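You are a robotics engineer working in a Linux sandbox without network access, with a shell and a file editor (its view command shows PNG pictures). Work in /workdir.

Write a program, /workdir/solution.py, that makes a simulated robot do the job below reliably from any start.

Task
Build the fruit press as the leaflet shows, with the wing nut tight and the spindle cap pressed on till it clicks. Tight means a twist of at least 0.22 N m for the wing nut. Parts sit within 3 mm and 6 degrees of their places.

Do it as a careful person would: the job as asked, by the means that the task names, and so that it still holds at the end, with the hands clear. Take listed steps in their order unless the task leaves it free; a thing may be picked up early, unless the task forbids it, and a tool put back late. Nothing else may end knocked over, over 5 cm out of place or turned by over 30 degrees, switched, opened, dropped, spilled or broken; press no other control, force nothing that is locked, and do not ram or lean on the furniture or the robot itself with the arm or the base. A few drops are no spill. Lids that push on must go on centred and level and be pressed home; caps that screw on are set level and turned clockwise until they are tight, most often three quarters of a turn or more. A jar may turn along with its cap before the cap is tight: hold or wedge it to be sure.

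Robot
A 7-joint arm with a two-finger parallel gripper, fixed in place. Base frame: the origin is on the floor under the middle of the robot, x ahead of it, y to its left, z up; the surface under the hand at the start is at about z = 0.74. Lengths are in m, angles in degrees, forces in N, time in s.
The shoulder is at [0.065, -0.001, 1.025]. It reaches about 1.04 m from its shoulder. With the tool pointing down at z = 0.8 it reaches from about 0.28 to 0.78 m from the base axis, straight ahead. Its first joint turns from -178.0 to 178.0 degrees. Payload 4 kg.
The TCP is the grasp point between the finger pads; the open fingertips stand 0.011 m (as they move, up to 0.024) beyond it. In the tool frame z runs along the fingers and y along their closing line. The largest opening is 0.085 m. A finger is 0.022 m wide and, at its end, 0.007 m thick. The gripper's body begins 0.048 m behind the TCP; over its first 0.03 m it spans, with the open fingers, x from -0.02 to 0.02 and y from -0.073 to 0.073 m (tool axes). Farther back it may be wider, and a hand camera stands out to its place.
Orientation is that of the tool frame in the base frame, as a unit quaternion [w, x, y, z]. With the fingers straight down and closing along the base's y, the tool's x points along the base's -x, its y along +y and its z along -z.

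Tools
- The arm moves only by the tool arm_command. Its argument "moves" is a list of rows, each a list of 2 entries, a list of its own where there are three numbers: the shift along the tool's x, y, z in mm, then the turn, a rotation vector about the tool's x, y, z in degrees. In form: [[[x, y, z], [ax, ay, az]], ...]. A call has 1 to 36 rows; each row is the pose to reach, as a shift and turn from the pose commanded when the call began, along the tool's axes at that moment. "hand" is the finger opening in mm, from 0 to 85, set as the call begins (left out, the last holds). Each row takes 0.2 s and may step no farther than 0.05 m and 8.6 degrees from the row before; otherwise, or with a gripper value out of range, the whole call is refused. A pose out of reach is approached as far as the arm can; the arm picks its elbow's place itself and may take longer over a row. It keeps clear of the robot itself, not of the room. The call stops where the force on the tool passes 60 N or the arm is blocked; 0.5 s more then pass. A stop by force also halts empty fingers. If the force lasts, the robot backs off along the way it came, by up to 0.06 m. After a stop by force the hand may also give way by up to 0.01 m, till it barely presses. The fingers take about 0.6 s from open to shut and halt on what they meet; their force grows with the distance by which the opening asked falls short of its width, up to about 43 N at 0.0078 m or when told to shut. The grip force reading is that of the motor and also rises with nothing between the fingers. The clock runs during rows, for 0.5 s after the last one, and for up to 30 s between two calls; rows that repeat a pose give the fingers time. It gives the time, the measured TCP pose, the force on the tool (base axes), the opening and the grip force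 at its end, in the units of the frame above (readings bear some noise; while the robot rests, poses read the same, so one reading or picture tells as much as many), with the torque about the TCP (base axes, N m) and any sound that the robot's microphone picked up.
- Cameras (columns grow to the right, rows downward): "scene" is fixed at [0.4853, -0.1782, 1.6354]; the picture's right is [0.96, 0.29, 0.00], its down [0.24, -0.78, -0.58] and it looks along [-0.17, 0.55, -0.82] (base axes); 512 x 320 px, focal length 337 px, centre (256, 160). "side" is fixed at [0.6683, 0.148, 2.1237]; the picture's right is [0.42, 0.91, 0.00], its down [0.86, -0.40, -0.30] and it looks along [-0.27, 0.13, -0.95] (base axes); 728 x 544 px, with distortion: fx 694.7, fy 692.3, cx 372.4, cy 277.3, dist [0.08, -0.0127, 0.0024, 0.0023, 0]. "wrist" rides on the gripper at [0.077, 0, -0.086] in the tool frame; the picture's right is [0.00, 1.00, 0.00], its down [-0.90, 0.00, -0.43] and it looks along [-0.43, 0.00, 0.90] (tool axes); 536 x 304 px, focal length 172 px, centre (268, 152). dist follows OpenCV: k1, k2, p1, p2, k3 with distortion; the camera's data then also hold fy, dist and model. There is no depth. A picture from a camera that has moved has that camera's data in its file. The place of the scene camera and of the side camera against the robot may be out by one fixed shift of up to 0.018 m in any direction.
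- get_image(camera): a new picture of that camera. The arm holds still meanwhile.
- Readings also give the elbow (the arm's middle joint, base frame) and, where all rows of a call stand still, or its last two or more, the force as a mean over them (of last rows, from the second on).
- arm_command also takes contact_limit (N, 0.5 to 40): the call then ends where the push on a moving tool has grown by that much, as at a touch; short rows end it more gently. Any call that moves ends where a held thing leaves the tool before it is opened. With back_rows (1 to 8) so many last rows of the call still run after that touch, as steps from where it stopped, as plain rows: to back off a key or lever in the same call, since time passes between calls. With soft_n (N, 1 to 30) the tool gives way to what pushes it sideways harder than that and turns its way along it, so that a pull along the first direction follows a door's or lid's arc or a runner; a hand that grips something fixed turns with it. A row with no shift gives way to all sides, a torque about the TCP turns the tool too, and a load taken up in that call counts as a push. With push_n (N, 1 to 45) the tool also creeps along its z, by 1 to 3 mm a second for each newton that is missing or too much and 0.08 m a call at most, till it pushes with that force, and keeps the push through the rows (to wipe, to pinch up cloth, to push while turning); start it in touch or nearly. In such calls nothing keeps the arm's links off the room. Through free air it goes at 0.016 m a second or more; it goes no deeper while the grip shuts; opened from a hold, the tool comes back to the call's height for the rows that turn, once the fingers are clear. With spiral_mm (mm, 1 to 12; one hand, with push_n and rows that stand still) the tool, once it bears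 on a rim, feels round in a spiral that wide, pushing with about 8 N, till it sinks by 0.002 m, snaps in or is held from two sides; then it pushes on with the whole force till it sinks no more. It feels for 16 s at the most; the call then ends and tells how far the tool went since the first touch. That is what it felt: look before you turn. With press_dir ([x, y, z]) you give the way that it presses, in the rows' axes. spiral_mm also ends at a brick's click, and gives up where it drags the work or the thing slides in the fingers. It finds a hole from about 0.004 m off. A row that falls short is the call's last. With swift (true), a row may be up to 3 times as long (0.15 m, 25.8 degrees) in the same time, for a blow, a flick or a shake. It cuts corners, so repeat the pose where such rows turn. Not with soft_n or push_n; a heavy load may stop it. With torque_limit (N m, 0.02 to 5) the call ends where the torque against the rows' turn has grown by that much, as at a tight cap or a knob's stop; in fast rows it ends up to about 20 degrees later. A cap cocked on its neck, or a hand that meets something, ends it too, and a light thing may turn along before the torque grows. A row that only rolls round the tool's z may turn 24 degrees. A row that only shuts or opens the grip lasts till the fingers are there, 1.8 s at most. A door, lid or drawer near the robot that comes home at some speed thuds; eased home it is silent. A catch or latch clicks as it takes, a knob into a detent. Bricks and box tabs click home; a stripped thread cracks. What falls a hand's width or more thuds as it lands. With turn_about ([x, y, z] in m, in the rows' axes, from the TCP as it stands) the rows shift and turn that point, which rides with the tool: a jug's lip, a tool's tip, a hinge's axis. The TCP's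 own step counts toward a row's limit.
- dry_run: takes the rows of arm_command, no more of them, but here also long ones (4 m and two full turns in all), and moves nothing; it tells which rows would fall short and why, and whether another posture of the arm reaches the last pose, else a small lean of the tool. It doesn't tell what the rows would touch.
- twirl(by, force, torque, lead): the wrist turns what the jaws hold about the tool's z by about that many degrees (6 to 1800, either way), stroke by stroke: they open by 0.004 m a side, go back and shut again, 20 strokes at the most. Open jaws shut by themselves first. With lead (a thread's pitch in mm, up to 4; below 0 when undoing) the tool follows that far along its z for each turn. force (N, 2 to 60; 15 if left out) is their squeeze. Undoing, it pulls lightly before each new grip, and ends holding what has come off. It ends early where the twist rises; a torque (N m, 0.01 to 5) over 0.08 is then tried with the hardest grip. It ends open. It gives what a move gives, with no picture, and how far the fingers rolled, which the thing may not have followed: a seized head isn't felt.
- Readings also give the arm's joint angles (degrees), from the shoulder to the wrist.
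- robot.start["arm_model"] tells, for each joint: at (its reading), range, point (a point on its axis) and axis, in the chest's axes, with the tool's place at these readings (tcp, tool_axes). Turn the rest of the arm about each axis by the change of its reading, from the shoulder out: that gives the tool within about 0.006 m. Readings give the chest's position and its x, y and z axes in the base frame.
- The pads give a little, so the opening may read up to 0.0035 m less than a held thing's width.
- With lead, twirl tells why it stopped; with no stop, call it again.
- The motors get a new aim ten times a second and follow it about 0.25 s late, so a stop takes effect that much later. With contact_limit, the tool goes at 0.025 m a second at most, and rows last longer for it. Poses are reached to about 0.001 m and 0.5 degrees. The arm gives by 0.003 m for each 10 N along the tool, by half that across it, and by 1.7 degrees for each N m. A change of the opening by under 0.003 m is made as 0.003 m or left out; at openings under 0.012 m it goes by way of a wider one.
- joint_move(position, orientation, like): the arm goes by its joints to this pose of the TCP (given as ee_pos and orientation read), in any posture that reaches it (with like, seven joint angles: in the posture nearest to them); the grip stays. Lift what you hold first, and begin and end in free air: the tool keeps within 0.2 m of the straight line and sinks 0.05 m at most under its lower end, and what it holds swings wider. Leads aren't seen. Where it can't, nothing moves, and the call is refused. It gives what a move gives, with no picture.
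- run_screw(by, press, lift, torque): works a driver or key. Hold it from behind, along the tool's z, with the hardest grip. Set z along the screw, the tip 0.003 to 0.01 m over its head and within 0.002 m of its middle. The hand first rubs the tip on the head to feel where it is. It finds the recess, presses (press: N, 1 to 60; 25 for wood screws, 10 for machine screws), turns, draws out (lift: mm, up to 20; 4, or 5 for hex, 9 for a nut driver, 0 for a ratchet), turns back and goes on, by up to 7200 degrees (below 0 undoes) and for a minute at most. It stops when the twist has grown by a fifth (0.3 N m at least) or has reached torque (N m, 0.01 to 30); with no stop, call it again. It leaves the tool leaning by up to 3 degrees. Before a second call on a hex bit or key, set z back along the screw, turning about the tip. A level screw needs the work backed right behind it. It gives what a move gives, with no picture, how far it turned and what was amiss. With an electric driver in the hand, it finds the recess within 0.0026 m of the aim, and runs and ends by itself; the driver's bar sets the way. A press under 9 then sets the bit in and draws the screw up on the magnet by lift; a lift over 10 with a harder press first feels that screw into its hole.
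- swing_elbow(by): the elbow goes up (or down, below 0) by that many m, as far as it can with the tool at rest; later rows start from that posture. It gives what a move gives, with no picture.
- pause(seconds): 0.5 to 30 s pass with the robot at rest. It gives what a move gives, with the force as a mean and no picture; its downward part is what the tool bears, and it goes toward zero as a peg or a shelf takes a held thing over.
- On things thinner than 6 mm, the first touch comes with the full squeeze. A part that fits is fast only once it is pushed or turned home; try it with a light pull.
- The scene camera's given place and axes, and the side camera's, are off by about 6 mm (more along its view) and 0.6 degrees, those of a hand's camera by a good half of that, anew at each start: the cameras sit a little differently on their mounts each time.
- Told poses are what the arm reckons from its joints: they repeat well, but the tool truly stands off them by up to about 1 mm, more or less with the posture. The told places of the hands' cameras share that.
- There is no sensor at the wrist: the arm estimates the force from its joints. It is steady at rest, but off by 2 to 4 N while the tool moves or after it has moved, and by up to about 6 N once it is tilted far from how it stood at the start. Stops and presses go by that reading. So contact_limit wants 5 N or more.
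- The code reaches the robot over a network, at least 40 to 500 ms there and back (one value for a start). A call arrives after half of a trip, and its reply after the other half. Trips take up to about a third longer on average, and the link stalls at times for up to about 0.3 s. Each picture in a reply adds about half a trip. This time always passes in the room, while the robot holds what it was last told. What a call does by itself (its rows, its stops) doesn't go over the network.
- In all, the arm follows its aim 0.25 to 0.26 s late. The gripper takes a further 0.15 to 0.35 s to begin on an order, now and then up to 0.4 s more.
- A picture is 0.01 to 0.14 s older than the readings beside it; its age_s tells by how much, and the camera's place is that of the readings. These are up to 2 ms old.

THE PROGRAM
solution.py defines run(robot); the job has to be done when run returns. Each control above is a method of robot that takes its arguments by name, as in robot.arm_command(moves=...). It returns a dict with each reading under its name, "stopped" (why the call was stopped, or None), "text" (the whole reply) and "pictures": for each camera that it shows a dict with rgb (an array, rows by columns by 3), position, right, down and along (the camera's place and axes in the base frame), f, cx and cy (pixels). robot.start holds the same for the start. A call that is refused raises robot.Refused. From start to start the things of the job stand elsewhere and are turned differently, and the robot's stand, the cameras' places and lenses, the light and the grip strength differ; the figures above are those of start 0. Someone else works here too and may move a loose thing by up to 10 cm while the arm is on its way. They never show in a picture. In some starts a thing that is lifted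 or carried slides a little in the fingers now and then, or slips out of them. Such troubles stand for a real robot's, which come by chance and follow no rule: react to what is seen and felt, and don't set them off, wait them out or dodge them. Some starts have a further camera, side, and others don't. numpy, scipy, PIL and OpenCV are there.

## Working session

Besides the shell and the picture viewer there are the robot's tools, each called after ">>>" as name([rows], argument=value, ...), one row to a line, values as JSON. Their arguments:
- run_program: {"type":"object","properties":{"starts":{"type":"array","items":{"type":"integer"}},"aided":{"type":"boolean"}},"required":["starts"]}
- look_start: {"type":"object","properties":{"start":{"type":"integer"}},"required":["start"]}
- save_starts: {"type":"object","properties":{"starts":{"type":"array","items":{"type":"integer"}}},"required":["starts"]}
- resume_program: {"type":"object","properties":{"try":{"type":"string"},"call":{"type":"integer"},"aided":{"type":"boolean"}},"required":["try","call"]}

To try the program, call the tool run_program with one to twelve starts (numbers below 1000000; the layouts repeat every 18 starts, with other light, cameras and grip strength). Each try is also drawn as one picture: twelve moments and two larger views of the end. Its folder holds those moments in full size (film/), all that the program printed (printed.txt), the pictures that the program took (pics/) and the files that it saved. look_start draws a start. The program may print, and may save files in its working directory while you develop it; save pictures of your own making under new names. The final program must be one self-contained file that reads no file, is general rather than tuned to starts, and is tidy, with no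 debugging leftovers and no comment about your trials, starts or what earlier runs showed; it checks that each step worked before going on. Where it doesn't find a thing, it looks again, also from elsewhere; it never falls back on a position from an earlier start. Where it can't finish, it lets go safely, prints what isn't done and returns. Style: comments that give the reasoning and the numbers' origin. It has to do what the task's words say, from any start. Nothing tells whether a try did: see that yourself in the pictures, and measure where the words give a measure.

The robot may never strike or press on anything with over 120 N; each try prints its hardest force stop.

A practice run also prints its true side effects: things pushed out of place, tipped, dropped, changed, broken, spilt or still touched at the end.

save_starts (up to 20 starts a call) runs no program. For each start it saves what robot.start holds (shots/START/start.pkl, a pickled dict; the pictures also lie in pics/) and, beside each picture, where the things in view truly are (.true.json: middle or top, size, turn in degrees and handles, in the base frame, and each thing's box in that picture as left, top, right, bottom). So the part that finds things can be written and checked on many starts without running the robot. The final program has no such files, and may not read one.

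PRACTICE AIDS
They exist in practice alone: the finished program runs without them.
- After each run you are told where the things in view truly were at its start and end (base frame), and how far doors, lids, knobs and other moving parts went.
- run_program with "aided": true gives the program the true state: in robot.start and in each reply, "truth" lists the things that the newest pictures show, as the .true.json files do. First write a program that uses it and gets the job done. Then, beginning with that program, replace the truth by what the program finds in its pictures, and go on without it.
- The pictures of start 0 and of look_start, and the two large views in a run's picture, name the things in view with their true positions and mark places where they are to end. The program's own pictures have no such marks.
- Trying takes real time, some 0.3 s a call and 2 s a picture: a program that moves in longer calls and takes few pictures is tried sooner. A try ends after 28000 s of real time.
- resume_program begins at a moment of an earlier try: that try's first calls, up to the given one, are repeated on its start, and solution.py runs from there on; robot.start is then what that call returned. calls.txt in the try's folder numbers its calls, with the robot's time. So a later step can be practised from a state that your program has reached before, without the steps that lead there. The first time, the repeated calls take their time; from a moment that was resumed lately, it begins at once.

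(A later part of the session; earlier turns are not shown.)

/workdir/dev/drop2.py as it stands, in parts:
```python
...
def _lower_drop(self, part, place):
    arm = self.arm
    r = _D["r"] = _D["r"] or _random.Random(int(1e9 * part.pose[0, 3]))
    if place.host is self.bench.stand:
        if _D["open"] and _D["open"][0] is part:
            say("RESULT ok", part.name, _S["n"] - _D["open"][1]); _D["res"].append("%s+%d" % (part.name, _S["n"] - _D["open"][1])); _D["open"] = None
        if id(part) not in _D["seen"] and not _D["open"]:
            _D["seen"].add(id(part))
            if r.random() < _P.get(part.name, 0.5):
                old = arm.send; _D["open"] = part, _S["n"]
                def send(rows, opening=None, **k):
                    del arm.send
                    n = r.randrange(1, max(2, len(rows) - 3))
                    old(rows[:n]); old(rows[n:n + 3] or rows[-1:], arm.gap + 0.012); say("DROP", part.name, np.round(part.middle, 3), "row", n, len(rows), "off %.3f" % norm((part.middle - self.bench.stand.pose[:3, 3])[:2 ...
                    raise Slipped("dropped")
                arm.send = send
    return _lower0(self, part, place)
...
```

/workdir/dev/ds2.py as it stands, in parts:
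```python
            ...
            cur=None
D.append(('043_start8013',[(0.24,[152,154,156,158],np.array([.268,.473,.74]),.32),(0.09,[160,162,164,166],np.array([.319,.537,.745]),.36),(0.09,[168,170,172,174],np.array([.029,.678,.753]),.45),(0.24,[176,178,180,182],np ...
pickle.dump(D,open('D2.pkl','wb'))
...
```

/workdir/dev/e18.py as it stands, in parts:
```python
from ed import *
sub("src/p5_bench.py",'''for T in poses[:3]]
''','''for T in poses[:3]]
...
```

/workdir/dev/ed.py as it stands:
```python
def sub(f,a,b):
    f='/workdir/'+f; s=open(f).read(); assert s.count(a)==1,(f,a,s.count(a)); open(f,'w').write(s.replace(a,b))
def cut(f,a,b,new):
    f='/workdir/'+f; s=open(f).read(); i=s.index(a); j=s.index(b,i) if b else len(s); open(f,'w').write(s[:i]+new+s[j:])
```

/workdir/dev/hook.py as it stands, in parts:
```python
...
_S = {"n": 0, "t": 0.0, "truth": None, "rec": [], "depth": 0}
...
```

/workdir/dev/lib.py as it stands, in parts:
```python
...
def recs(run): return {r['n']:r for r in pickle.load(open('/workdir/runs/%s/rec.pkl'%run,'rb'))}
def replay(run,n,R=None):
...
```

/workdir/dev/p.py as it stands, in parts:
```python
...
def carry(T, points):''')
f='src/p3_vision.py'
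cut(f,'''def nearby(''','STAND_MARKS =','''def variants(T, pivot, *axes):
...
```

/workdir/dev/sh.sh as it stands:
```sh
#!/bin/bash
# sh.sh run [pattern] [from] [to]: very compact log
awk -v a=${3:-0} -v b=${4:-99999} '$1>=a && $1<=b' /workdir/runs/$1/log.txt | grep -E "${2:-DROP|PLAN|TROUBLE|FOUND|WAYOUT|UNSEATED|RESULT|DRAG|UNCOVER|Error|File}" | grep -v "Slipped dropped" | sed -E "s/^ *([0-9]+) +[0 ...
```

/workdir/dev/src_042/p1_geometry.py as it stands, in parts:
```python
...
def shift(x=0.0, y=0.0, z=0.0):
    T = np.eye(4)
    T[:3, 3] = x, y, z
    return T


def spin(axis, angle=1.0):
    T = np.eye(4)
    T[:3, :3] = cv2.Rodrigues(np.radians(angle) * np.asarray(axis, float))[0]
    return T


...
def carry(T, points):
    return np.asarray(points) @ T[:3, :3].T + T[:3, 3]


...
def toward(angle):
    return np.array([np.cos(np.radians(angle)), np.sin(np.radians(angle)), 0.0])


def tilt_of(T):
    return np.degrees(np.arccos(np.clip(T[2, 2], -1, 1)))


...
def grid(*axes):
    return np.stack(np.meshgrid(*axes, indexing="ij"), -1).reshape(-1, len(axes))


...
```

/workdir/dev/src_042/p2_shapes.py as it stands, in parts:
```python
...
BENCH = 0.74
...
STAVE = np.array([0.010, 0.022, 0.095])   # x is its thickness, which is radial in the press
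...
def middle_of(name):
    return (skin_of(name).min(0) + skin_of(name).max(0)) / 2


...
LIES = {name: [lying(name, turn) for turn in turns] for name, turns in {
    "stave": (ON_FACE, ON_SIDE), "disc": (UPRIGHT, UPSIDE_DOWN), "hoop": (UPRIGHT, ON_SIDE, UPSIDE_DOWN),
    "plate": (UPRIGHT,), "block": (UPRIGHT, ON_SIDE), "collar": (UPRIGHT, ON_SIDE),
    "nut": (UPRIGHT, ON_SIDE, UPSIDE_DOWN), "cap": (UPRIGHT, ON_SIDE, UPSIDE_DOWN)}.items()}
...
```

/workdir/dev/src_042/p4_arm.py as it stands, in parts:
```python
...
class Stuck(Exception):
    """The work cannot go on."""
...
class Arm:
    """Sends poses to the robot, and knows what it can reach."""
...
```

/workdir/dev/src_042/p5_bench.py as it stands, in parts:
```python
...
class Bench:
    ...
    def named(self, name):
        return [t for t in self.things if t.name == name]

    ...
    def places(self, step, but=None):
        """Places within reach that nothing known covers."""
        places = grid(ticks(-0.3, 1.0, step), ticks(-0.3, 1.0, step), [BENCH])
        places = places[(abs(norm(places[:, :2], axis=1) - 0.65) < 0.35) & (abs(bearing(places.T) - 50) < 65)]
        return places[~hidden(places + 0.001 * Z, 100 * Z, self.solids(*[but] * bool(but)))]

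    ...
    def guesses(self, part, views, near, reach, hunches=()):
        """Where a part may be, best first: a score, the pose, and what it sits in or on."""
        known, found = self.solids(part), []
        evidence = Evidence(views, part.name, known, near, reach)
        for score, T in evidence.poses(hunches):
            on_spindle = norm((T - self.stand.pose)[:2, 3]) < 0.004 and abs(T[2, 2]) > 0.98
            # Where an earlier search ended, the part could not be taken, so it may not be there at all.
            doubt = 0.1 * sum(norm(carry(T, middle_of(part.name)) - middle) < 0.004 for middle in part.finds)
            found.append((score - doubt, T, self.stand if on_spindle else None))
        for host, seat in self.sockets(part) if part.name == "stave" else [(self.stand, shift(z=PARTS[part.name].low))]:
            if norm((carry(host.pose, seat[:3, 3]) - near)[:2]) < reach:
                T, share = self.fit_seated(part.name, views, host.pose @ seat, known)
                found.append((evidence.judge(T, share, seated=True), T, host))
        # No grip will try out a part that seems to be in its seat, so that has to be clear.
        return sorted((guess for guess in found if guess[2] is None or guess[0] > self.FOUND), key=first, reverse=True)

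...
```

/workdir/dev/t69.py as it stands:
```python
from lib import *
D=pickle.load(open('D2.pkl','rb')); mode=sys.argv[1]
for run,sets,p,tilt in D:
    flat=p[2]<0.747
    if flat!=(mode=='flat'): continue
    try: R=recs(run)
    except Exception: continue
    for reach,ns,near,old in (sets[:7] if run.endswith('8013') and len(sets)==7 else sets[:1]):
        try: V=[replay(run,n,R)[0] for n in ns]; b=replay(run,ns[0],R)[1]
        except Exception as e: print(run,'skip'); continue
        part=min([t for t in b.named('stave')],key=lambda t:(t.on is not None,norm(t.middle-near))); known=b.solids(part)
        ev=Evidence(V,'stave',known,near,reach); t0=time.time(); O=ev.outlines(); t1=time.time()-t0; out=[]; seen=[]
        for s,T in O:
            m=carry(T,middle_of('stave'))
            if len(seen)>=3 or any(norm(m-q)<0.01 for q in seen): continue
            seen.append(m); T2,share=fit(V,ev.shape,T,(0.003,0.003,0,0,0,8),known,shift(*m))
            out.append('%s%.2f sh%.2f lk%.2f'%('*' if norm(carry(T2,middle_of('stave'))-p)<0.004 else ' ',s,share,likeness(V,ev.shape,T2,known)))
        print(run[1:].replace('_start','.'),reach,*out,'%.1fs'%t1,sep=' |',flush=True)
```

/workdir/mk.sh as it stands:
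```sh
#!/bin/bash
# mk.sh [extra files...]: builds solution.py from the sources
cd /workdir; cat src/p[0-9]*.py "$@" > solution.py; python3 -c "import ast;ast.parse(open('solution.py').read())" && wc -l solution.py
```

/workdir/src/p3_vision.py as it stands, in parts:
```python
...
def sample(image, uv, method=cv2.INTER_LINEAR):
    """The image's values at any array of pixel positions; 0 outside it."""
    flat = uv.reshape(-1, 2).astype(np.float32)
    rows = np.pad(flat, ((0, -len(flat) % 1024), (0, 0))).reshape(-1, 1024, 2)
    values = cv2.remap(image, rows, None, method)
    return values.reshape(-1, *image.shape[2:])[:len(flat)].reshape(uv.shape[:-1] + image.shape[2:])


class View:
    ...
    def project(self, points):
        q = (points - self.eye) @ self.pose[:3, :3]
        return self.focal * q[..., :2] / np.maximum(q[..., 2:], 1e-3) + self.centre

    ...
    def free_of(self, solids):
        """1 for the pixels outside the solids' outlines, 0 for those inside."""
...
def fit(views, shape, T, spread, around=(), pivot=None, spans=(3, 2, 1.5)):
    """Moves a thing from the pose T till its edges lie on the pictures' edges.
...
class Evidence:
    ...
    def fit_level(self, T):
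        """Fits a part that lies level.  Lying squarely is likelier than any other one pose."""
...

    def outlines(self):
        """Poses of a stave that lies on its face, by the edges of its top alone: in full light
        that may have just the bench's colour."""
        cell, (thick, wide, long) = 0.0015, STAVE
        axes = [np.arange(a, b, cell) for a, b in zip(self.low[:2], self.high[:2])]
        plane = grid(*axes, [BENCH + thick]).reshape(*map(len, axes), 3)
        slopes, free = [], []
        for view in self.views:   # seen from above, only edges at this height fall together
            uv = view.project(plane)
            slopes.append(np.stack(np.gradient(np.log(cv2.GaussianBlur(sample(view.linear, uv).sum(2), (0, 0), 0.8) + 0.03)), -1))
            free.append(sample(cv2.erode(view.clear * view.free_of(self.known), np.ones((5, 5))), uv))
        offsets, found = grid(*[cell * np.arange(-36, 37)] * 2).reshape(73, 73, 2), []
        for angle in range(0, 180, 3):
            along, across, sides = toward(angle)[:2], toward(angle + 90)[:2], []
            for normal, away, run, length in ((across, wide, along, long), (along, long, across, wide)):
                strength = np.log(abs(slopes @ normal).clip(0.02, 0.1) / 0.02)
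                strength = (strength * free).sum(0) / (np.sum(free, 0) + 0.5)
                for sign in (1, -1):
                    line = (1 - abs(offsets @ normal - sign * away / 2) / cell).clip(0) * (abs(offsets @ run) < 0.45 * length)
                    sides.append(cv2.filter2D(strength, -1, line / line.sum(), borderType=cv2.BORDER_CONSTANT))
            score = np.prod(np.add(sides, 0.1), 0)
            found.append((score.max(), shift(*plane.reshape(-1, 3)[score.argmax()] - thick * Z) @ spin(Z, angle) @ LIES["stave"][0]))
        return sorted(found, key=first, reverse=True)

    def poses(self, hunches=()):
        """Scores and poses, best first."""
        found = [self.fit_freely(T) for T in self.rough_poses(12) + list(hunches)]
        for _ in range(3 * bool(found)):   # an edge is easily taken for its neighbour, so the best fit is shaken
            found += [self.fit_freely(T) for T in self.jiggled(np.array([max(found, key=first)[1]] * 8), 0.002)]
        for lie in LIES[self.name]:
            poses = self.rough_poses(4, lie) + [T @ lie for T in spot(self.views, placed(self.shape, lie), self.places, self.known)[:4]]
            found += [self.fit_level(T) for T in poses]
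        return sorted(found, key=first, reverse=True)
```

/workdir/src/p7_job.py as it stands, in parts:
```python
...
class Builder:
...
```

```bash
cd /workdir/dev && python3 - <<'EOF'
from ed import *
f="src/p3_vision.py"
sub(f,'''        axes = [np.arange(a, b, cell) for a, b in zip(self.low[:2], self.high[:2])]
''','''        axes = [np.arange(a, b, cell) for a, b in zip(self.places[0, :2], self.places[-1, :2])]
''')
EOF
export OMP_NUM_THREADS=1; (timeout 500 python3 t69.py other > o1.txt 2>&1 &); python3 t69.py flat
```

```text
25.19 |0.24 |*1.58 sh0.75 lk0.71 | 0.72 sh0.61 lk-0.00 | 0.67 sh0.35 lk0.16 |0.9s
25.21 |0.24 |*2.75 sh0.71 lk0.59 | 0.48 sh0.31 lk0.08 | 0.47 sh0.33 lk0.25 |1.0s
25.22 |0.24 |*2.28 sh0.73 lk0.84 | 1.16 sh0.39 lk0.11 | 1.00 sh0.42 lk0.02 |1.0s
25.22 |0.24 | 2.02 sh0.76 lk0.59 |*1.74 sh0.76 lk0.58 | 0.59 sh0.34 lk0.26 |0.9s
25.25 |0.24 |*1.93 sh0.71 lk0.65 | 0.59 sh0.55 lk0.01 | 0.45 sh0.35 lk0.15 |1.0s
40.5010 |0.24 |*3.09 sh0.78 lk0.80 | 0.68 sh0.41 lk0.13 | 0.66 sh0.40 lk0.35 |1.0s
40.5011 |0.24 |*1.79 sh0.80 lk0.90 | 0.65 sh0.40 lk0.01 | 0.60 sh0.43 lk0.00 |1.0s
40.5024 |0.24 |*1.45 sh0.77 lk0.69 | 0.52 sh0.35 lk0.04 | 0.50 sh0.33 lk-0.22 |0.9s
43.8013 |0.24 | 1.00 sh0.25 lk-0.04 | 0.92 sh0.25 lk0.05 | 0.90 sh0.41 lk-0.06 |0.9s
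43.8014 |0.24 |*2.36 sh0.78 lk0.85 | 1.36 sh0.40 lk-0.04 | 0.86 sh0.40 lk0.34 |1.0s
43.8015 |0.24 |*3.33 sh0.78 lk0.88 | 0.91 sh0.37 lk-0.17 | 0.59 sh0.34 lk-0.20 |1.0s
43.8016 |0.24 |*2.57 sh0.62 lk0.84 | 0.64 sh0.29 lk0.45 | 0.55 sh0.21 lk0.15 |1.0s
43.8018 |0.24 |*1.67 sh0.85 lk0.90 | 1.15 sh0.56 lk-0.15 | 0.78 sh0.43 lk-0.00 |1.0s
43.8019 |0.24 |*2.57 sh0.53 lk0.61 | 1.33 sh0.36 lk-0.03 | 0.82 sh0.32 lk-0.09 |0.9s
43.8019 |0.24 |*2.18 sh0.66 lk0.86 | 0.65 sh0.41 lk0.55 | 0.65 sh0.31 lk-0.07 |1.0s
43.8013 |0.24 |*2.69 sh0.73 lk0.28 | 0.71 sh0.55 lk-0.06 | 0.70 sh0.37 lk-0.02 |1.0s
43.8013 |0.09 |*2.63 sh0.77 lk0.22 | 0.79 sh0.31 lk-0.12 | 0.70 sh0.26 lk0.16 |0.3s
43.8013 |0.09 | 0.13 sh0.16 lk-0.07 | 0.10 sh0.22 lk-0.01 | 0.09 sh0.19 lk0.05 |0.3s
43.8013 |0.24 |*1.84 sh0.77 lk0.24 | 0.64 sh0.40 lk-0.02 | 0.57 sh0.35 lk0.18 |1.0s
43.8013 |0.24 |*1.89 sh0.72 lk0.33 | 1.34 sh0.38 lk-0.05 | 0.93 sh0.51 lk-0.00 |0.9s
43.8013 |0.24 | 0.78 sh0.48 lk-0.07 | 0.66 sh0.20 lk0.05 | 0.51 sh0.41 lk-0.02 |0.9s
43.8013 |0.24 | 0.83 sh0.24 lk-0.03 | 0.78 sh0.28 lk0.04 | 0.74 sh0.39 lk0.04 |1.0s
```

```bash
cd /workdir/dev && sleep 60; cut -d'|' -f1,3 o1.txt | tr '\n' ';'
```

```text
24.0 | 0.90 sh0.31 lk0.15 ;24.17 | 0.82 sh0.44 lk0.10 ;25.19 | 0.72 sh0.37 lk-0.05 ;25.19 | 0.59 sh0.38 lk0.16 ;25.19 | 0.64 sh0.39 lk0.40 ;25.19 | 0.61 sh0.37 lk-0.06 ;25.19 | 1.67 sh0.41 lk0.52 ;25.19 | 0.86 sh0.48 lk-0.15 ;25.21 | 2.30 sh0.48 lk0.51 ;25.21 | 0.50 sh0.40 lk-0.05 ;25.21 | 0.45 sh0.40 lk-0.25 ;25.22 | 2.12 sh0.70 lk0.64 ;25.22 | 2.15 sh0.74 lk0.63 ;25.25 | 0.37 sh0.33 lk0.10 ;25.26 | 0.31 sh0.28 lk-0.03 ;25.26 | 0.31 sh0.24 lk0.07 ;25.27 | 0.69 sh0.27 lk0.06 ;25.27 | 0.24 sh0.23 lk0.22 ;25.29 | 0.36 sh0.36 lk0.25 ;25.29 | 0.56 sh0.39 lk0.24 ;29.113 | 0.76 sh0.44 lk-0.14 ;39.5009 | 1.18 sh0.46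 lk-0.10 ;39.5009 | 1.18 sh0.51 lk-0.11 ;39.5009 | 1.11 sh0.42 lk-0.09 ;39.5009 | 1.05 sh0.46 lk-0.09 ;39.5009 | 1.03 sh0.46 lk-0.13 ;39.5009 | 1.13 sh0.44 lk-0.09 ;39.5009 | 0.97 sh0.46 lk-0.11 ;40.5024 | 0.59 sh0.27 lk0.14 ;43.8011 | 0.73 sh0.45 lk0.08 ;43.8013 | 0.98 sh0.27 lk0.01 ;43.8013 | 2.30 sh0.51 lk0.07 ;43.8015 | 0.87 sh0.47 lk-0.10 ;43.8017 | 1.43 sh0.50 lk0.39 ;43.8017 | 0.60 sh0.53 lk0.13 ;43.8017 | 0.67 sh0.56 lk-0.07 ;43.8017 | 0.80 sh0.68 lk-0.01 ;43.8017 | 0.63 sh0.71 lk0.00 ;43.8019 | 2.13 sh0.43 lk0.22 ;43.8020 | 0.57 sh0.45 lk0.08 ;43.8021 | 0.63 sh0.35 lk0.11 ;43.8021 | 0.78 sh0.42 lk0.20 ;43.8021 | 2.18 sh0.55 lk0.37 ;
```

```bash
cd /workdir/dev && python3 - <<'EOF'
from ed import *
f="src/p3_vision.py"
cut(f,'''    def outlines(self):''','''    def poses(self, hunches=()):''','''    def outlined_stave(self):
        """The score and pose of a stave that lies on its face, by the edges of its top alone: in
        full light that may have just the bench's colour."""
        cell, (thick, wide, long) = 0.0015, STAVE
        axes = [np.arange(a, b, cell) for a, b in zip(self.places[0, :2], self.places[-1, :2])]
        plane = grid(*axes, [BENCH + thick]).reshape(*map(len, axes), 3)
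        slopes, free, found = [], [], []
        for view in self.views:   # laid onto that plane, the pictures agree only in edges at its height
            uv = view.project(plane)
            slopes.append(np.stack(np.gradient(np.log(cv2.GaussianBlur(sample(view.linear, uv).sum(2), (0, 0), 0.8) + 0.03)), -1))
            free.append(sample(cv2.erode(view.clear * view.free_of(self.known), np.ones((5, 5))), uv))
        offsets = grid(*[cell * np.arange(-36, 37)] * 2).reshape(73, 73, 2)
        for angle in range(0, 180, 3):
            along, across, clarity = toward(angle)[:2], toward(angle + 90)[:2], 1.0
            for normal, span, run, length in ((across, wide, along, long), (along, long, across, wide)):
                edge = (np.log(abs(slopes @ normal).clip(0.02, 0.1) / 0.02) * free).sum(0) / (np.sum(free, 0) + 0.5)
                for side in (span / 2, -span / 2):
                    line = (1 - abs(offsets @ normal - side) / cell).clip(0) * (abs(offsets @ run) < 0.45 * length)
                    clarity = clarity * (cv2.filter2D(edge, -1, line / line.sum(), borderType=cv2.BORDER_CONSTANT) + 0.1)
            found.append((clarity.max(), plane.reshape(-1, 3)[clarity.argmax()], angle))
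        clarity, top, angle = max(found, key=first)
        T = shift(*top - thick * Z) @ spin(Z, angle) @ LIES["stave"][0]
        T, share = fit(self.views, self.shape, T, (0.003, 0.003, 0, 0, 0, 8), self.known, shift(*top))
        # A stave has a clarity over 1.5 and a share over 0.7.  A pose that its colour bears out counts for more.
        return min(clarity / 3, share - 0.15, 0.52), T

''')
sub(f,'''            found += [self.fit_level(T) for T in poses]
''','''            found += [self.fit_level(T) for T in poses]
        if self.name == "stave":
            found.append(self.outlined_stave())
''')
f="src/p5_bench.py"
sub(f,'''            found.append((score - doubt, T, self.stand if on_spindle else None))
''','''            if norm(T[:2, 3]) < 1:   # the hand gets no farther
                found.append((score - doubt, T, self.stand if on_spindle else None))
''')
EOF
cat > t70.py <<'EOF'
from lib import *
run='043_start8013'; R=recs(run)
for ns,near,reach in (((152,154,156,158),(.268,.473,.74),.24),((160,162,164,166),(.281,.498,.745),.09)):
    V=[replay(run,n,R)[0] for n in ns]; b=replay(run,ns[0],R)[1]; part=[t for t in b.named('stave') if t.on is None][0]; part.lost=True
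    t0=time.time(); G=b.guesses(part,V,np.array(near),reach); print([(round(s,2),np.round(carry(T,middle_of('stave')),3),round(tilt_of(T))) for s,T,h in G[:3]],time.time()-t0)
EOF
python3 t70.py; cat cfg.py resume.py | head -80
```

```text
[(0.52, array([0.281, 0.498, 0.745]), 90), (np.float64(0.38), array([0.046, 0.676, 0.752]), 87), (np.float64(0.32), array([0.039, 0.679, 0.75 ]), 89)] 6.592133522033691
[(0.52, array([0.28 , 0.497, 0.745]), 90), (np.float64(0.3), array([0.338, 0.551, 0.759]), 99), (np.float64(0.3), array([0.337, 0.551, 0.756]), 95)] 6.401015520095825

_DROPS, _SEED, _CAP, _NEAR = {"collar": 2, "nut": 0, "cap": 2}, 11, 480, (0.025, 0.05)


# ---- practice: resume from an earlier state and let parts fall again and again
import random as _random
_D = {"left": 0, "res": []}
def _drop_in(arm, part, r):
    old = arm.send
    def send(rows, opening=None, **k):
        del arm.send
        rows = [P for A, B in zip([arm.aim] + rows, rows) for P in straight(A, B, 0.02)]
        d = [norm((P - _S["bench"].stand.pose)[:2, 3]) for P in rows]
        n = r.choice([k + 1 for k in range(len(rows) - 1) if _NEAR[0] < d[k] < _NEAR[1]] or [max(1, len(rows) // 2)])
        old(rows[:n]); old([rows[n - 1]] * 2, arm.gap + 0.012); say("DROP", part.name, np.round(part.middle, 3), "row", n, len(rows))
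        raise Slipped("dropped")
    arm.send = send
class _Over(Exception): pass
_lower0 = Builder.lower
def _lower_drop(self, part, place):
    if place.host is self.bench.stand and part is _D["part"]:
        if _D["n0"]: say("RESULT ok", part.name, _S["n"] - _D["n0"]); _D["res"].append(part.name + "+"); _D["n0"] = 0
        if _D["left"] > 0:
            _D["left"] -= 1; _D["n0"] = _S["n"]; part.attempts, part.finds = 0, []
            _drop_in(self.arm, part, _D["r"])
    return _lower0(self, part, place)
Builder.lower = _lower_drop
_look3 = Arm.look
def _look4(self):
    if _S["n"] > _CAP: raise _Over
    return _look3(self)
Arm.look = _look4
def _resumed(robot):
    s = min(_STATES, key=lambda s: norm(s["tool"][:3, 3] - robot.start["ee_pos"]))
    robot.start = dict(robot.start); robot.start.setdefault("arm_model", s["model"]); robot.start.setdefault("chest position", s["chest"])
    B = Builder(robot); b = _S["bench"] = B.bench; B.arm.mount = s["mount"]; _D["r"] = _random.Random(_SEED + int(s["tool"][0, 3] * 1e6))
    b.things = [Thing(t[0], t[1]) for t in s["things"]]
    for t, x in zip(b.things, s["things"]):
        if x[2] is not None: t.put(x[1], b.things[x[2]])
    b.stand = b.named("stand")[0]; b.ground = np.vstack([carry(t[1], skin_of(t[0], 0.02)) for t in s["first"]])
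    if s.get('lost'): b.named(s['lost'])[0].lost = True
    try:
        for name, kind in PARTS.items():
            if name == "stave":
                on = [next((t for t in b.named(name) if t.on is b.stand and apart(t.local, slot) < 0.005), None) for slot in SLOTS]
                free = [t for t in b.named(name) if t not in on]
                jobs = [(t or free.pop(int(np.argmin([apart(f.pose, b.stand.pose) for f in free]))), slot) for t, slot in zip(on, SLOTS)]
            else: jobs = [(b.named(name)[0], shift(z=kind.low))]
            for part, seat in jobs:
                B.jobs.append((part, seat))
                if part.on is b.stand: part.local = seat @ spin(Z, bearing(part.local[:3, 0]) * (name != "stave"))
                if B.is_seated(part, seat): continue
                if name not in _DROPS: return
                _D.update(part=part, left=_DROPS[name], n0=0)
                try: B.catch_up()
                except Stuck as e:
                    say("RESULT FAILED", name, _S["n"] - _D["n0"], e); _D["res"].append(name + "-"); B.leave(); b.knocks = 0; B.jobs.pop()
                    if part.lost: b.things.remove(part)
                    if name not in ("stave", "collar"): return
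    except _Over: say("RESULT CAPPED")
    finally: print(*_D["res"])
def _run(robot): _resumed(robot)
```

```bash
cd /workdir/dev && cp -r ../src src_044 && sed -e 's/_P.get(part.name, 0.5)/_P.get(part.name, 0.0)/; s/^_P = .*/_P = {"stave": 0.3}/' drop2.py > drop3.py && cat >> drop3.py <<'EOF'
class _Over(Exception): pass
_look3 = Arm.look
def _look4(self):
    if _S["n"] > 750: raise _Over
    return _look3(self)
Arm.look = _look4
_catch0 = Builder.catch_up
def _catch(self):
    if self.jobs[-1][0].name == "hoop": raise Stuck("enough")
    _catch0(self)
Builder.catch_up = _catch
EOF
cd .. && ./mk.sh dev/hook.py dev/drop3.py
```

```text
2250 solution.py
```

>>> run_program(starts=[8012,8013,8018,8019,8022,8023])

```text
start 8012: the program ran to its end; ended at 1883 s after 752 calls; force stops 0; side effects: none; picture: runs/044_start8012/film.png
truly, at the start (base frame, m): press stand middle [0.435, 0.518, 0.847], turned -46.0 degrees; drain disc middle [0.259, 0.429, 0.752], turned 148.0 degrees; pressing plate middle [0.67, 0.153, 0.782], turned -28.0 degrees; basket hoop middle [0.08, 0.732, 0.748], turned 110.0 degrees; pressing block middle [0.598, 0.456, 0.75], turned -15.0 degrees; thrust collar middle [0.339, 0.637, 0.745], turned 16.0 degrees; oak stave middle [0.307, 0.718, 0.793], turned -45.0 degrees; oak stave middle [0.687, 0.358, 0.793], turned -46.0 degrees; oak stave middle [0.214, 0.624, 0.793], turned -45.0 degrees; oak stave middle [0.592, 0.266, 0.793], turned -46.0 degrees; oak stave middle [0.719, 0.388, 0.793], turned -46.0 degrees; oak stave middle [0.245, 0.656, 0.793], turned -45.0 degrees; oak stave middle [0.624, 0.296, 0.793], turned -46.0 degrees; oak stave middle [0.152, 0.562, 0.793], turned -45.0 degrees; oak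 stave middle [0.276, 0.687, 0.793], turned -45.0 degrees; oak stave middle [0.655, 0.327, 0.793], turned -46.0 degrees
truly, at the end (base frame, m): press stand middle [0.586, 0.39, 0.847], turned -134.0 degrees; drain disc middle [0.596, 0.381, 0.794], turned 43.0 degrees; pressing plate middle [0.67, 0.153, 0.782], turned -28.0 degrees; basket hoop middle [0.08, 0.732, 0.748], turned 110.0 degrees; pressing block middle [0.584, 0.544, 0.75], turned 34.0 degrees; thrust collar middle [0.339, 0.637, 0.745], turned 16.0 degrees; oak stave middle [0.307, 0.718, 0.793], turned -45.0 degrees; oak stave middle [0.64, 0.339, 0.83], turned -134.0 degrees; oak stave middle [0.214, 0.624, 0.793], turned -45.0 degrees; oak stave middle [0.556, 0.339, 0.829], turned 136.0 degrees; oak stave middle [0.737, 0.346, 0.793], turned -48.0 degrees; oak stave middle [0.245, 0.656, 0.793], turned -45.0 degrees; oak stave middle [0.582, 0.325, 0.829], turned 166.0 degrees; oak stave middle [0.152, 0.562, 0.793], turned -45.0 degrees; oak stave middle [0.589, 0.365, 0.807], turned 100.0 degrees; oak stave middle [0.612, 0.325, 0.829], turned -164.0 degrees
 for near in areas for s in self.sightings(part, near)):
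                                                  ~~~~~~~~~~~~~~^^^^^^^^^^^^
  File "solution.py", line 1411, in sightings
    yield from self.guesses(part, self.look_round(middle, 0.11, 0.03, top + 0.04), middle, 0.09, [T])[:1]
                                  ~~~~~~~~~~~~~~~^^^^^^^^^^^^^^^^^^^^^^^^^^^^^^^^
  File "solution.py", line 1270, in look_round
    views.append(arm.look())
                 ~~~~~~~~^^
  File "solution.py", line 2243, in _look4
    if _S["n"] > 750: raise _Over
                      ^^^^^^^^^^^
<run_path>._Over

start 8013: the program ran to its end; ended at 347 s after 186 calls; force stops 0; side effects: none; picture: runs/044_start8013/film.png
truly, at the start (base frame, m): press stand middle [0.423, 0.511, 0.847], turned 21.0 degrees; drain disc middle [0.225, 0.388, 0.752], turned -50.0 degrees; pressing plate middle [0.731, 0.106, 0.782], turned 146.0 degrees; basket hoop middle [0.076, 0.741, 0.748], turned 87.0 degrees; pressing block middle [0.508, 0.357, 0.75], turned 43.0 degrees; thrust collar middle [0.382, 0.254, 0.745], turned -76.0 degrees; oak stave middle [0.256, 0.629, 0.793], turned -42.0 degrees; oak stave middle [0.617, 0.247, 0.793], turned -45.0 degrees; oak stave middle [0.167, 0.531, 0.793], turned -42.0 degrees; oak stave middle [0.524, 0.153, 0.793], turned -45.0 degrees; oak stave middle [0.648, 0.278, 0.793], turned -45.0 degrees; oak stave middle [0.197, 0.564, 0.793], turned -42.0 degrees; oak stave middle [0.555, 0.184, 0.793], turned -45.0 degrees; oak stave middle [0.108, 0.466, 0.793], turned -42.0 degrees; oak stave middle [0.227, 0.596, 0.793], turned -42.0 degrees; oak stave middle [0.586, 0.216, 0.793], turned -45.0 degrees
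truly, at the end (base frame, m): press stand middle [0.429, 0.412, 0.847], turned 18.0 degrees; drain disc middle [0.426, 0.424, 0.794], turned -33.0 degrees; pressing plate middle [0.731, 0.106, 0.782], turned 146.0 degrees; basket hoop middle [0.076, 0.741, 0.748], turned 87.0 degrees; pressing block middle [0.508, 0.357, 0.75], turned 43.0 degrees; thrust collar middle [0.382, 0.254, 0.745], turned -76.0 degrees; oak stave middle [0.438, 0.481, 0.829], turned -12.0 degrees; oak stave middle [0.481, 0.441, 0.829], turned -72.0 degrees; oak stave middle [0.368, 0.436, 0.829], turned -101.0 degrees; oak stave middle [0.443, 0.369, 0.829], turned 17.0 degrees; oak stave middle [0.464, 0.467, 0.829], turned -42.0 degrees; oak stave middle [0.382, 0.463, 0.829], turned 47.0 degrees; oak stave middle [0.468, 0.385, 0.829], turned -132.0 degrees; oak stave middle [0.386, 0.381, 0.829], turned -43.0 degrees; oak stave middle [0.407, 0.48, 0.829], turned 18.0 degrees; oak stave middle [0.482, 0.412, 0.829], turned -102.0 degrees
Stopped, as enough.  Not fitted: hoop, plate, block, collar, nut, cap

t 347

start 8018: the program ran to its end; ended at 517 s after 232 calls; force stops 0; side effects: none; picture: runs/044_start8018/film.png
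truly, at the start (base frame, m): press stand middle [0.378, 0.497, 0.847], turned -50.0 degrees; drain disc middle [0.155, 0.439, 0.752], turned -39.0 degrees; pressing plate middle [0.511, 0.043, 0.782], turned 143.0 degrees; basket hoop middle [-0.014, 0.733, 0.748], turned -12.0 degrees; pressing block middle [0.309, 0.31, 0.75], turned -12.0 degrees; thrust collar middle [0.201, 0.537, 0.745], turned 38.0 degrees; oak stave middle [0.207, 0.697, 0.793], turned -38.0 degrees; oak stave middle [0.656, 0.303, 0.793], turned -56.0 degrees; oak stave middle [0.125, 0.593, 0.793], turned -38.0 degrees; oak stave middle [0.547, 0.228, 0.793], turned -56.0 degrees; oak stave middle [0.692, 0.327, 0.793], turned -56.0 degrees; oak stave middle [0.152, 0.628, 0.793], turned -38.0 degrees; oak stave middle [0.583, 0.253, 0.793], turned -56.0 degrees; oak stave middle [0.071, 0.524, 0.793], turned -38.0 degrees; oak stave middle [0.18, 0.662, 0.793], turned -38.0 degrees; oak stave middle [0.619, 0.278, 0.793], turned -56.0 degrees
truly, at the end (base frame, m): press stand middle [0.378, 0.497, 0.847], turned -50.0 degrees; drain disc middle [0.389, 0.506, 0.794], turned -30.0 degrees; pressing plate middle [0.511, 0.043, 0.782], turned 143.0 degrees; basket hoop middle [-0.014, 0.733, 0.748], turned -12.0 degrees; pressing block middle [0.309, 0.31, 0.75], turned -12.0 degrees; thrust collar middle [0.201, 0.537, 0.745], turned 38.0 degrees; oak stave middle [0.378, 0.563, 0.829], turned -170.0 degrees; oak stave middle [0.432, 0.543, 0.829], turned -51.0 degrees; oak stave middle [0.333, 0.526, 0.829], turned -110.0 degrees; oak stave middle [0.425, 0.462, 0.829], turned -139.0 degrees; oak stave middle [0.368, 0.452, 0.829], turned -20.0 degrees; oak stave middle [0.351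, 0.551, 0.829], turned 40.0 degrees; oak stave middle [0.443, 0.486, 0.829], turned -111.0 degrees; oak stave middle [0.344, 0.469, 0.829], turned -50.0 degrees; oak stave middle [0.408, 0.561, 0.829], turned -20.0 degrees; oak stave middle [0.445, 0.516, 0.829], turned -80.0 degrees
Stopped, as enough.  Not fitted: hoop, plate, block, collar, nut, cap
stave+24 stave+24 
t 517

start 8019: the program ran to its end; ended at 1330 s after 515 calls; force stops 0; side effects: none; picture: runs/044_start8019/film.png
truly, at the start (base frame, m): press stand middle [0.45, 0.441, 0.847], turned -38.0 degrees; drain disc middle [0.144, 0.413, 0.752], turned -47.0 degrees; pressing plate middle [0.617, 0.074, 0.782], turned 69.0 degrees; basket hoop middle [0.038, 0.655, 0.748], turned 37.0 degrees; pressing block middle [0.483, 0.265, 0.75], turned 44.0 degrees; thrust collar middle [0.327, 0.605, 0.745], turned -33.0 degrees; oak stave middle [0.292, 0.708, 0.793], turned -38.0 degrees; oak stave middle [0.592, 0.259, 0.793], turned -48.0 degrees; oak stave middle [0.211, 0.603, 0.793], turned -38.0 degrees; oak stave middle [0.494, 0.171, 0.793], turned -48.0 degrees; oak stave middle [0.625, 0.289, 0.793], turned -48.0 degrees; oak stave middle [0.238, 0.638, 0.793], turned -38.0 degrees; oak stave middle [0.527, 0.2, 0.793], turned -48.0 degrees; oak stave middle [0.157, 0.533, 0.793], turned -38.0 degrees; oak stave middle [0.265, 0.673, 0.793], turned -38.0 degrees; oak stave middle [0.559, 0.23, 0.793], turned -48.0 degrees
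truly, at the end (base frame, m): press stand middle [0.45, 0.441, 0.847], turned -38.0 degrees; drain disc middle [0.458, 0.452, 0.794], turned -121.0 degrees; pressing plate middle [0.617, 0.074, 0.782], turned 69.0 degrees; basket hoop middle [0.038, 0.655, 0.748], turned 37.0 degrees; pressing block middle [0.483, 0.265, 0.75], turned 44.0 degrees; thrust collar middle [0.327, 0.605, 0.745], turned -33.0 degrees; oak stave middle [0.404, 0.43, 0.829], turned -68.0 degrees; oak stave middle [0.516, 0.444, 0.829], turned -98.0 degrees; oak stave middle [0.436, 0.505, 0.829], turned 22.0 degrees; oak stave middle [0.451, 0.394, 0.829], turned -7.0 degrees; oak stave middle [0.512, 0.473, 0.829], turned 112.0 degrees; oak stave middle [0.466, 0.509, 0.829], turned 172.0 degrees; oak stave middle [0.48, 0.398, 0.829], turned 23.0 degrees; oak stave middle [0.4, 0.459, 0.829], turned -98.0 degrees; oak stave middle [0.494, 0.497, 0.829], turned -38.0 degrees; oak stave middle [0.504, 0.416, 0.829], turned 52.0 degrees
Stopped, as enough.  Not fitted: hoop, plate, block, collar, nut, cap
stave+24 stave+35 stave+65 
t 1330

start 8022: the program ran to its end; ended at 364 s after 196 calls; force stops 0; side effects: none; picture: runs/044_start8022/film.png
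truly, at the start (base frame, m): press stand middle [0.326, 0.555, 0.847], turned 27.0 degrees; drain disc middle [0.146, 0.433, 0.752], turned -54.0 degrees; pressing plate middle [0.593, 0.205, 0.782], turned 137.0 degrees; basket hoop middle [0.056, 0.746, 0.748], turned -64.0 degrees; pressing block middle [0.58, 0.45, 0.75], turned -6.0 degrees; thrust collar middle [-0.002, 0.48, 0.745], turned -25.0 degrees; oak stave middle [0.202, 0.682, 0.793], turned -45.0 degrees; oak stave middle [0.49, 0.336, 0.793], turned -58.0 degrees; oak stave middle [0.108, 0.589, 0.793], turned -45.0 degrees; oak stave middle [0.378, 0.267, 0.793], turned -58.0 degrees; oak stave middle [0.528, 0.359, 0.793], turned -58.0 degrees; oak stave middle [0.139, 0.62, 0.793], turned -45.0 degrees; oak stave middle [0.416, 0.29, 0.793], turned -58.0 degrees; oak stave middle [0.046, 0.527, 0.793], turned -45.0 degrees; oak stave middle [0.17, 0.651, 0.793], turned -45.0 degrees; oak stave middle [0.453, 0.313, 0.793], turned -58.0 degrees
truly, at the end (base frame, m): press stand middle [0.326, 0.555, 0.847], turned 27.0 degrees; drain disc middle [0.321, 0.567, 0.794], turned -73.0 degrees; pressing plate middle [0.593, 0.205, 0.782], turned 137.0 degrees; basket hoop middle [0.056, 0.746, 0.748], turned -64.0 degrees; pressing block middle [0.58, 0.45, 0.75], turned -6.0 degrees; thrust collar middle [-0.002, 0.48, 0.745], turned -25.0 degrees; oak stave middle [0.353, 0.615, 0.829], turned -33.0 degrees; oak stave middle [0.378, 0.563, 0.829], turned -93.0 degrees; oak stave middle [0.272, 0.599, 0.829], turned -123.0 degrees; oak stave middle [0.317, 0.509, 0.829], turned -3.0 degrees; oak stave middle [0.373, 0.593, 0.829], turned -64.0 degrees; oak stave middle [0.295, 0.619,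 0.829], turned 26.0 degrees; oak stave middle [0.346, 0.515, 0.829], turned -154.0 degrees; oak stave middle [0.269, 0.541, 0.829], turned -64.0 degrees; oak stave middle [0.324, 0.625, 0.829], turned -3.0 degrees; oak stave middle [0.369, 0.535, 0.829], turned -123.0 degrees
Stopped, as enough.  Not fitted: hoop, plate, block, collar, nut, cap
OPEN stave
t 364

start 8023: the program ran to its end; ended at 425 s after 214 calls; force stops 0; side effects: none; picture: runs/044_start8023/film.png
truly, at the start (base frame, m): press stand middle [0.453, 0.459, 0.847], turned -55.0 degrees; drain disc middle [0.261, 0.359, 0.752], turned -42.0 degrees; pressing plate middle [0.711, 0.109, 0.782], turned 129.0 degrees; basket hoop middle [0.13, 0.679, 0.748], turned -62.0 degrees; pressing block middle [0.556, 0.269, 0.75], turned -116.0 degrees; thrust collar middle [0.449, 0.249, 0.745], turned -121.0 degrees; oak stave middle [0.338, 0.584, 0.793], turned -49.0 degrees; oak stave middle [0.706, 0.281, 0.793], turned -43.0 degrees; oak stave middle [0.238, 0.497, 0.793], turned -49.0 degrees; oak stave middle [0.616, 0.184, 0.793], turned -43.0 degrees; oak stave middle [0.735, 0.313, 0.793], turned -43.0 degrees; oak stave middle [0.271, 0.526, 0.793], turned -49.0 degrees; oak stave middle [0.646, 0.216, 0.793], turned -43.0 degrees; oak stave middle [0.172, 0.439, 0.793], turned -49.0 degrees; oak stave middle [0.305, 0.555, 0.793], turned -49.0 degrees; oak stave middle [0.676, 0.249, 0.793], turned -43.0 degrees
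truly, at the end (base frame, m): press stand middle [0.453, 0.459, 0.847], turned -55.0 degrees; drain disc middle [0.464, 0.467, 0.794], turned -51.0 degrees; pressing plate middle [0.711, 0.109, 0.782], turned 129.0 degrees; basket hoop middle [0.13, 0.679, 0.748], turned -62.0 degrees; pressing block middle [0.556, 0.269, 0.75], turned -116.0 degrees; thrust collar middle [0.449, 0.249, 0.745], turned -121.0 degrees; oak stave middle [0.487, 0.519, 0.829], turned -25.0 degrees; oak stave middle [0.439, 0.414, 0.829], turned -24.0 degrees; oak stave middle [0.41, 0.491, 0.829], turned -115.0 degrees; oak stave middle [0.496, 0.419, 0.829], turned 35.0 degrees; oak stave middle [0.521, 0.472, 0.829], turned 96.0 degrees; oak stave middle [0.429, 0.514, 0.829], turned 34.0 degrees; oak stave middle [0.516, 0.442, 0.829], turned -115.0 degrees; oak stave middle [0.416, 0.433, 0.829], turned -54.0 degrees; oak stave middle [0.458, 0.524, 0.829], turned 6.0 degrees; oak stave middle [0.511, 0.5, 0.829], turned -55.0 degrees
Stopped, as enough.  Not fitted: hoop, plate, block, collar, nut, cap
stave+34 
t 425
```

```bash
cd /workdir/dev && W=150 ./sh.sh 044_start8012 "DROP|PLAN|TROUBLE|FOUND|DRAG|UNCOVER|False|UNSEATED|SURVEY|WAYOUT" | head -70
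```

```text
18 SURVEY [-.16 -4.41 7.22 -.03 -.13 .2 ] [('stand' [.445 .527]) ('leaflet' [.583 .726]) ('hoop' [.08 .732]) ('rack' [.64 .312]) ('rack' [.23 .64]) ('
18 PLAN disc cost 5.5/4.2 pitch 38 w 24 slant 38 [.259 .43 .752] -> stand [.445 .527 .782] tilt 0 .5s
31 PLAN stave cost .5/.0 pitch 0 w 22 slant 0 [.592 .266 .794] -> stand [.485 .486 .782] tilt 0 .3s
42 PLAN stave cost 1.8/.0 pitch 0 w 22 slant 0 [.624 .297 .794] -> stand [.501 .511 .782] tilt 0 .3s
95 TROUBLE Missed the stave does not go home
101 PLAN stave cost 1.7/.0 pitch 0 w 22 slant 0 [.592 .266 .794] -> stand [.501 .511 .782] tilt 0 .3s
112 PLAN stave cost 2.7/.0 pitch 0 w 22 slant 0 [.655 .327 .794] -> stand [.502 .542 .782] tilt 0 .2s
124 PLAN stave cost 2.9/.3 pitch -5 w 22 slant 5 [.687 .358 .794] -> stand [.487 .568 .782] tilt 0 .2s
131 DROP stave [.604 .503 .904] row 4 16 off .161
148 stave FOUND [.6577 .4442 .745 ] 90 (- -)
148 PLAN stave cost 20.4/3.7 pitch 90 w 22 slant 0 [.658 .444 .745] -> bench [.391 .408 .745] tilt 90 3.4s
160 PLAN stave cost 17.6/9.8 pitch -40 w 22 slant 50 [.401 .361 .745] -> rack [.656 .328 .746] tilt 0 5.5s
171 PLAN stave cost 2.9/.3 pitch -5 w 22 slant 5 [.655 .327 .794] -> stand [.487 .568 .782] tilt 0 .2s
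185 PLAN stave cost 3.0/.3 pitch -5 w 22 slant 5 [.276 .687 .794] -> stand [.461 .583 .782] tilt 0 .2s
192 DROP stave [.462 .584 .854] row 10 14 off .059
201 follow block False share (.13 .06) ([.0 .0 .0] [.0 .0 .0]) [.5975 .457 .75 ] 
209 stave FOUND [.4285 .5555 .7985] 80 (- -)
209 PLAN stave none
209 TROUBLE Buried the hand cannot get at the stave
209 UNCOVER stave
209 PLAN stave cost 5.9/4.7 pitch -5 w 22 slant 5 [.487 .568 .83 ] -> rack [.592 .266 .746] tilt 0 1.7s
219 PLAN stave cost 24.6/7.1 pitch -80 w 22 slant 5 [.428 .555 .799] -> bench [.391 .408 .745] tilt 90 3.9s
229 PLAN stave cost 2.9/.3 pitch -5 w 22 slant 5 [.592 .266 .794] -> stand [.487 .568 .782] tilt 0 .3s
240 PLAN stave cost 10.6/4.0 pitch -45 w 22 slant 45 [.401 .361 .745] -> rack [.276 .687 .746] tilt 0 6.0s
250 PLAN stave cost 3.0/.3 pitch -5 w 22 slant 5 [.276 .687 .794] -> stand [.462 .583 .782] tilt 0 .2s
288 TROUBLE Missed the stave does not go home
291 TROUBLE Slipped a part has slipped
300 follow block False share (.39 .15) ([.0 .0 .0] [.0 .0 .0]) [.5975 .457 .75 ] 
300 follow nut False share (.39 .24) ([.0 .0 .0] [.0 .0 .0]) [.4968 .3679 .7534] 
300 follow cap False share (.49 .18) ([.0 .0 .0] [.0 .0 .0]) [.5794 .3692 .75 ] 
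327 follow stand False share .13 ([.0 .0 -.0] [.0 .0 .0]) [.445 .528 .8476] 
327 follow block False share (.32 .13) ([.0 .0 .0] [.0 .0 .0]) [.5975 .457 .75 ] 
327 follow nut False share (.34 .18) ([.0 .0 .0] [.0 .0 .0]) [.4968 .3679 .7534] 
353 follow nut False share (.3 .13) ([.0 .0 .0] [.0 .0 .0]) [.4968 .3679 .7534] 
353 follow cap False share (.34 .11) ([.0 .0 .0] [.0 .0 .0]) [.5794 .3692 .75 ] 
380 follow stand False share .14 ([.0 .0 -.0] [.0 .0 .0]) [.445 .528 .8476] 
380 follow block False share (.31 .12) ([.0 .0 .0] [.0 .0 .0]) [.5975 .457 .75 ] 
380 follow nut False share (.31 .09) ([.0 .0 .0] [.0 .0 .0]) [.4968 .3679 .7534] 
380 follow cap False share (.33 .14) ([.0 .0 .0] [.0 .0 .0]) [.5794 .3692 .75 ] 
467 stave FOUND [.4657 .4208 .8291] 1 (- -)
467 PLAN stave cost 3.0/.3 pitch -5 w 22 slant 5 [.466 .421 .829] -> stand [.461 .584 .782] tilt 0 .3s
469 follow stave False share (.5 .24) ([.0 .0 .0] [.0 .0 .0]) [.4657 .4208 .8291] 
469 TROUBLE Missed the stave is not where it should be
478 follow stand False share .15 ([.0 .0 -.0] [.0 .0 .0]) [.445 .528 .8476] 
478 follow block False share (.33 .1) ([.0 .0 .0] [.0 .0 .0]) [.5975 .457 .75 ] 
478 follow nut False share (.36 .16) ([.0 .0 .0] [.0 .0 .0]) [.4968 .3679 .7534] 
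478 follow cap False share (.2 .07) ([.0 .0 .0] [.0 .0 .0]) [.5794 .3692 .75 ] 
505 follow stand False share .15 ([.0 .0 -.0] [.0 .0 .0]) [.445 .528 .8476] 
505 follow block False share (.29 .11) ([.0 .0 .0] [.0 .0 .0]) [.5975 .457 .75 ] 
505 follow nut False share (.39 .15) ([.0 .0 .0] [.0 .0 .0]) [.4968 .3679 .7534] 
532 follow nut False share (.38 .18) ([.0 .0 .0] [.0 .0 .0]) [.4968 .3679 .7534] 
532 follow cap False share (.32 .11) ([.0 .0 .0] [.0 .0 .0]) [.5794 .3692 .75 ] 
541 stave FOUND [.5075 .4257 .8111] 70 (- -)
541 PLAN stave cost 3.6/3.0 pitch 30 w 10 slant 53 [.507 .426 .811] -> rack [.592 .266 .746] tilt 0 13.1s
543 follow stave False share (.36 .09) ([-.0 .0 .0] [.0 .0 .0]) [.5075 .4257 .8111] 
543 TROUBLE Missed the stave is not where it should be
552 follow stand False share .14 ([.0 .0 -.0] [.0 .0 .0]) [.445 .528 .8476] 
552 follow block False share (.32 .12) ([.0 .0 .0] [.0 .0 .0]) [.5975 .457 .75 ] 
552 follow nut False share (.38 .19) ([.0 .0 .0] [.0 .0 .0]) [.4968 .3679 .7534] 
552 follow cap False share (.35 .17) ([.0 .0 .0] [.0 .0 .0]) [.5794 .3692 .75 ] 
579 follow stand False share .07 ([.0 .0 -.0] [.0 .0 .0]) [.445 .528 .8476] 
579 follow block False share (.38 .15) ([.0 .0 .0] [.0 .0 .0]) [.5975 .457 .75 ] 
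579 follow nut False share (.43 .33) ([.0 .0 .0] [.0 .0 .0]) [.4968 .3679 .7534] 
605 follow rack False share .28 ([-.0 -.0 .0] [.0 .0 .0]) [.6395 .3118 .751 ] 
605 follow stave False share .35 ([.0 .0 .0] [.0 .0 .0]) [.5603 .2363 .7935] 
605 follow nut False share (.48 .24) ([.0 .0 .0] [.0 .0 .0]) [.4968 .3679 .7534] 
605 follow cap False share (.36 .18) ([.0 .0 .0] [.0 .0 .0]) [.5794 .3692 .75 ] 
631 follow stand False share .06 ([.0 .0 -.0] [.0 .0 .0]) [.445 .528 .8476] 
631 follow block False share (.34 .09) ([.0 .0 .0] [.0 .0 .0]) [.5975 .457 .75 ] 
631 follow nut False share (.49 .33) ([.0 .0 .0] [.0 .0 .0]) [.4968 .3679 .7534] 
```

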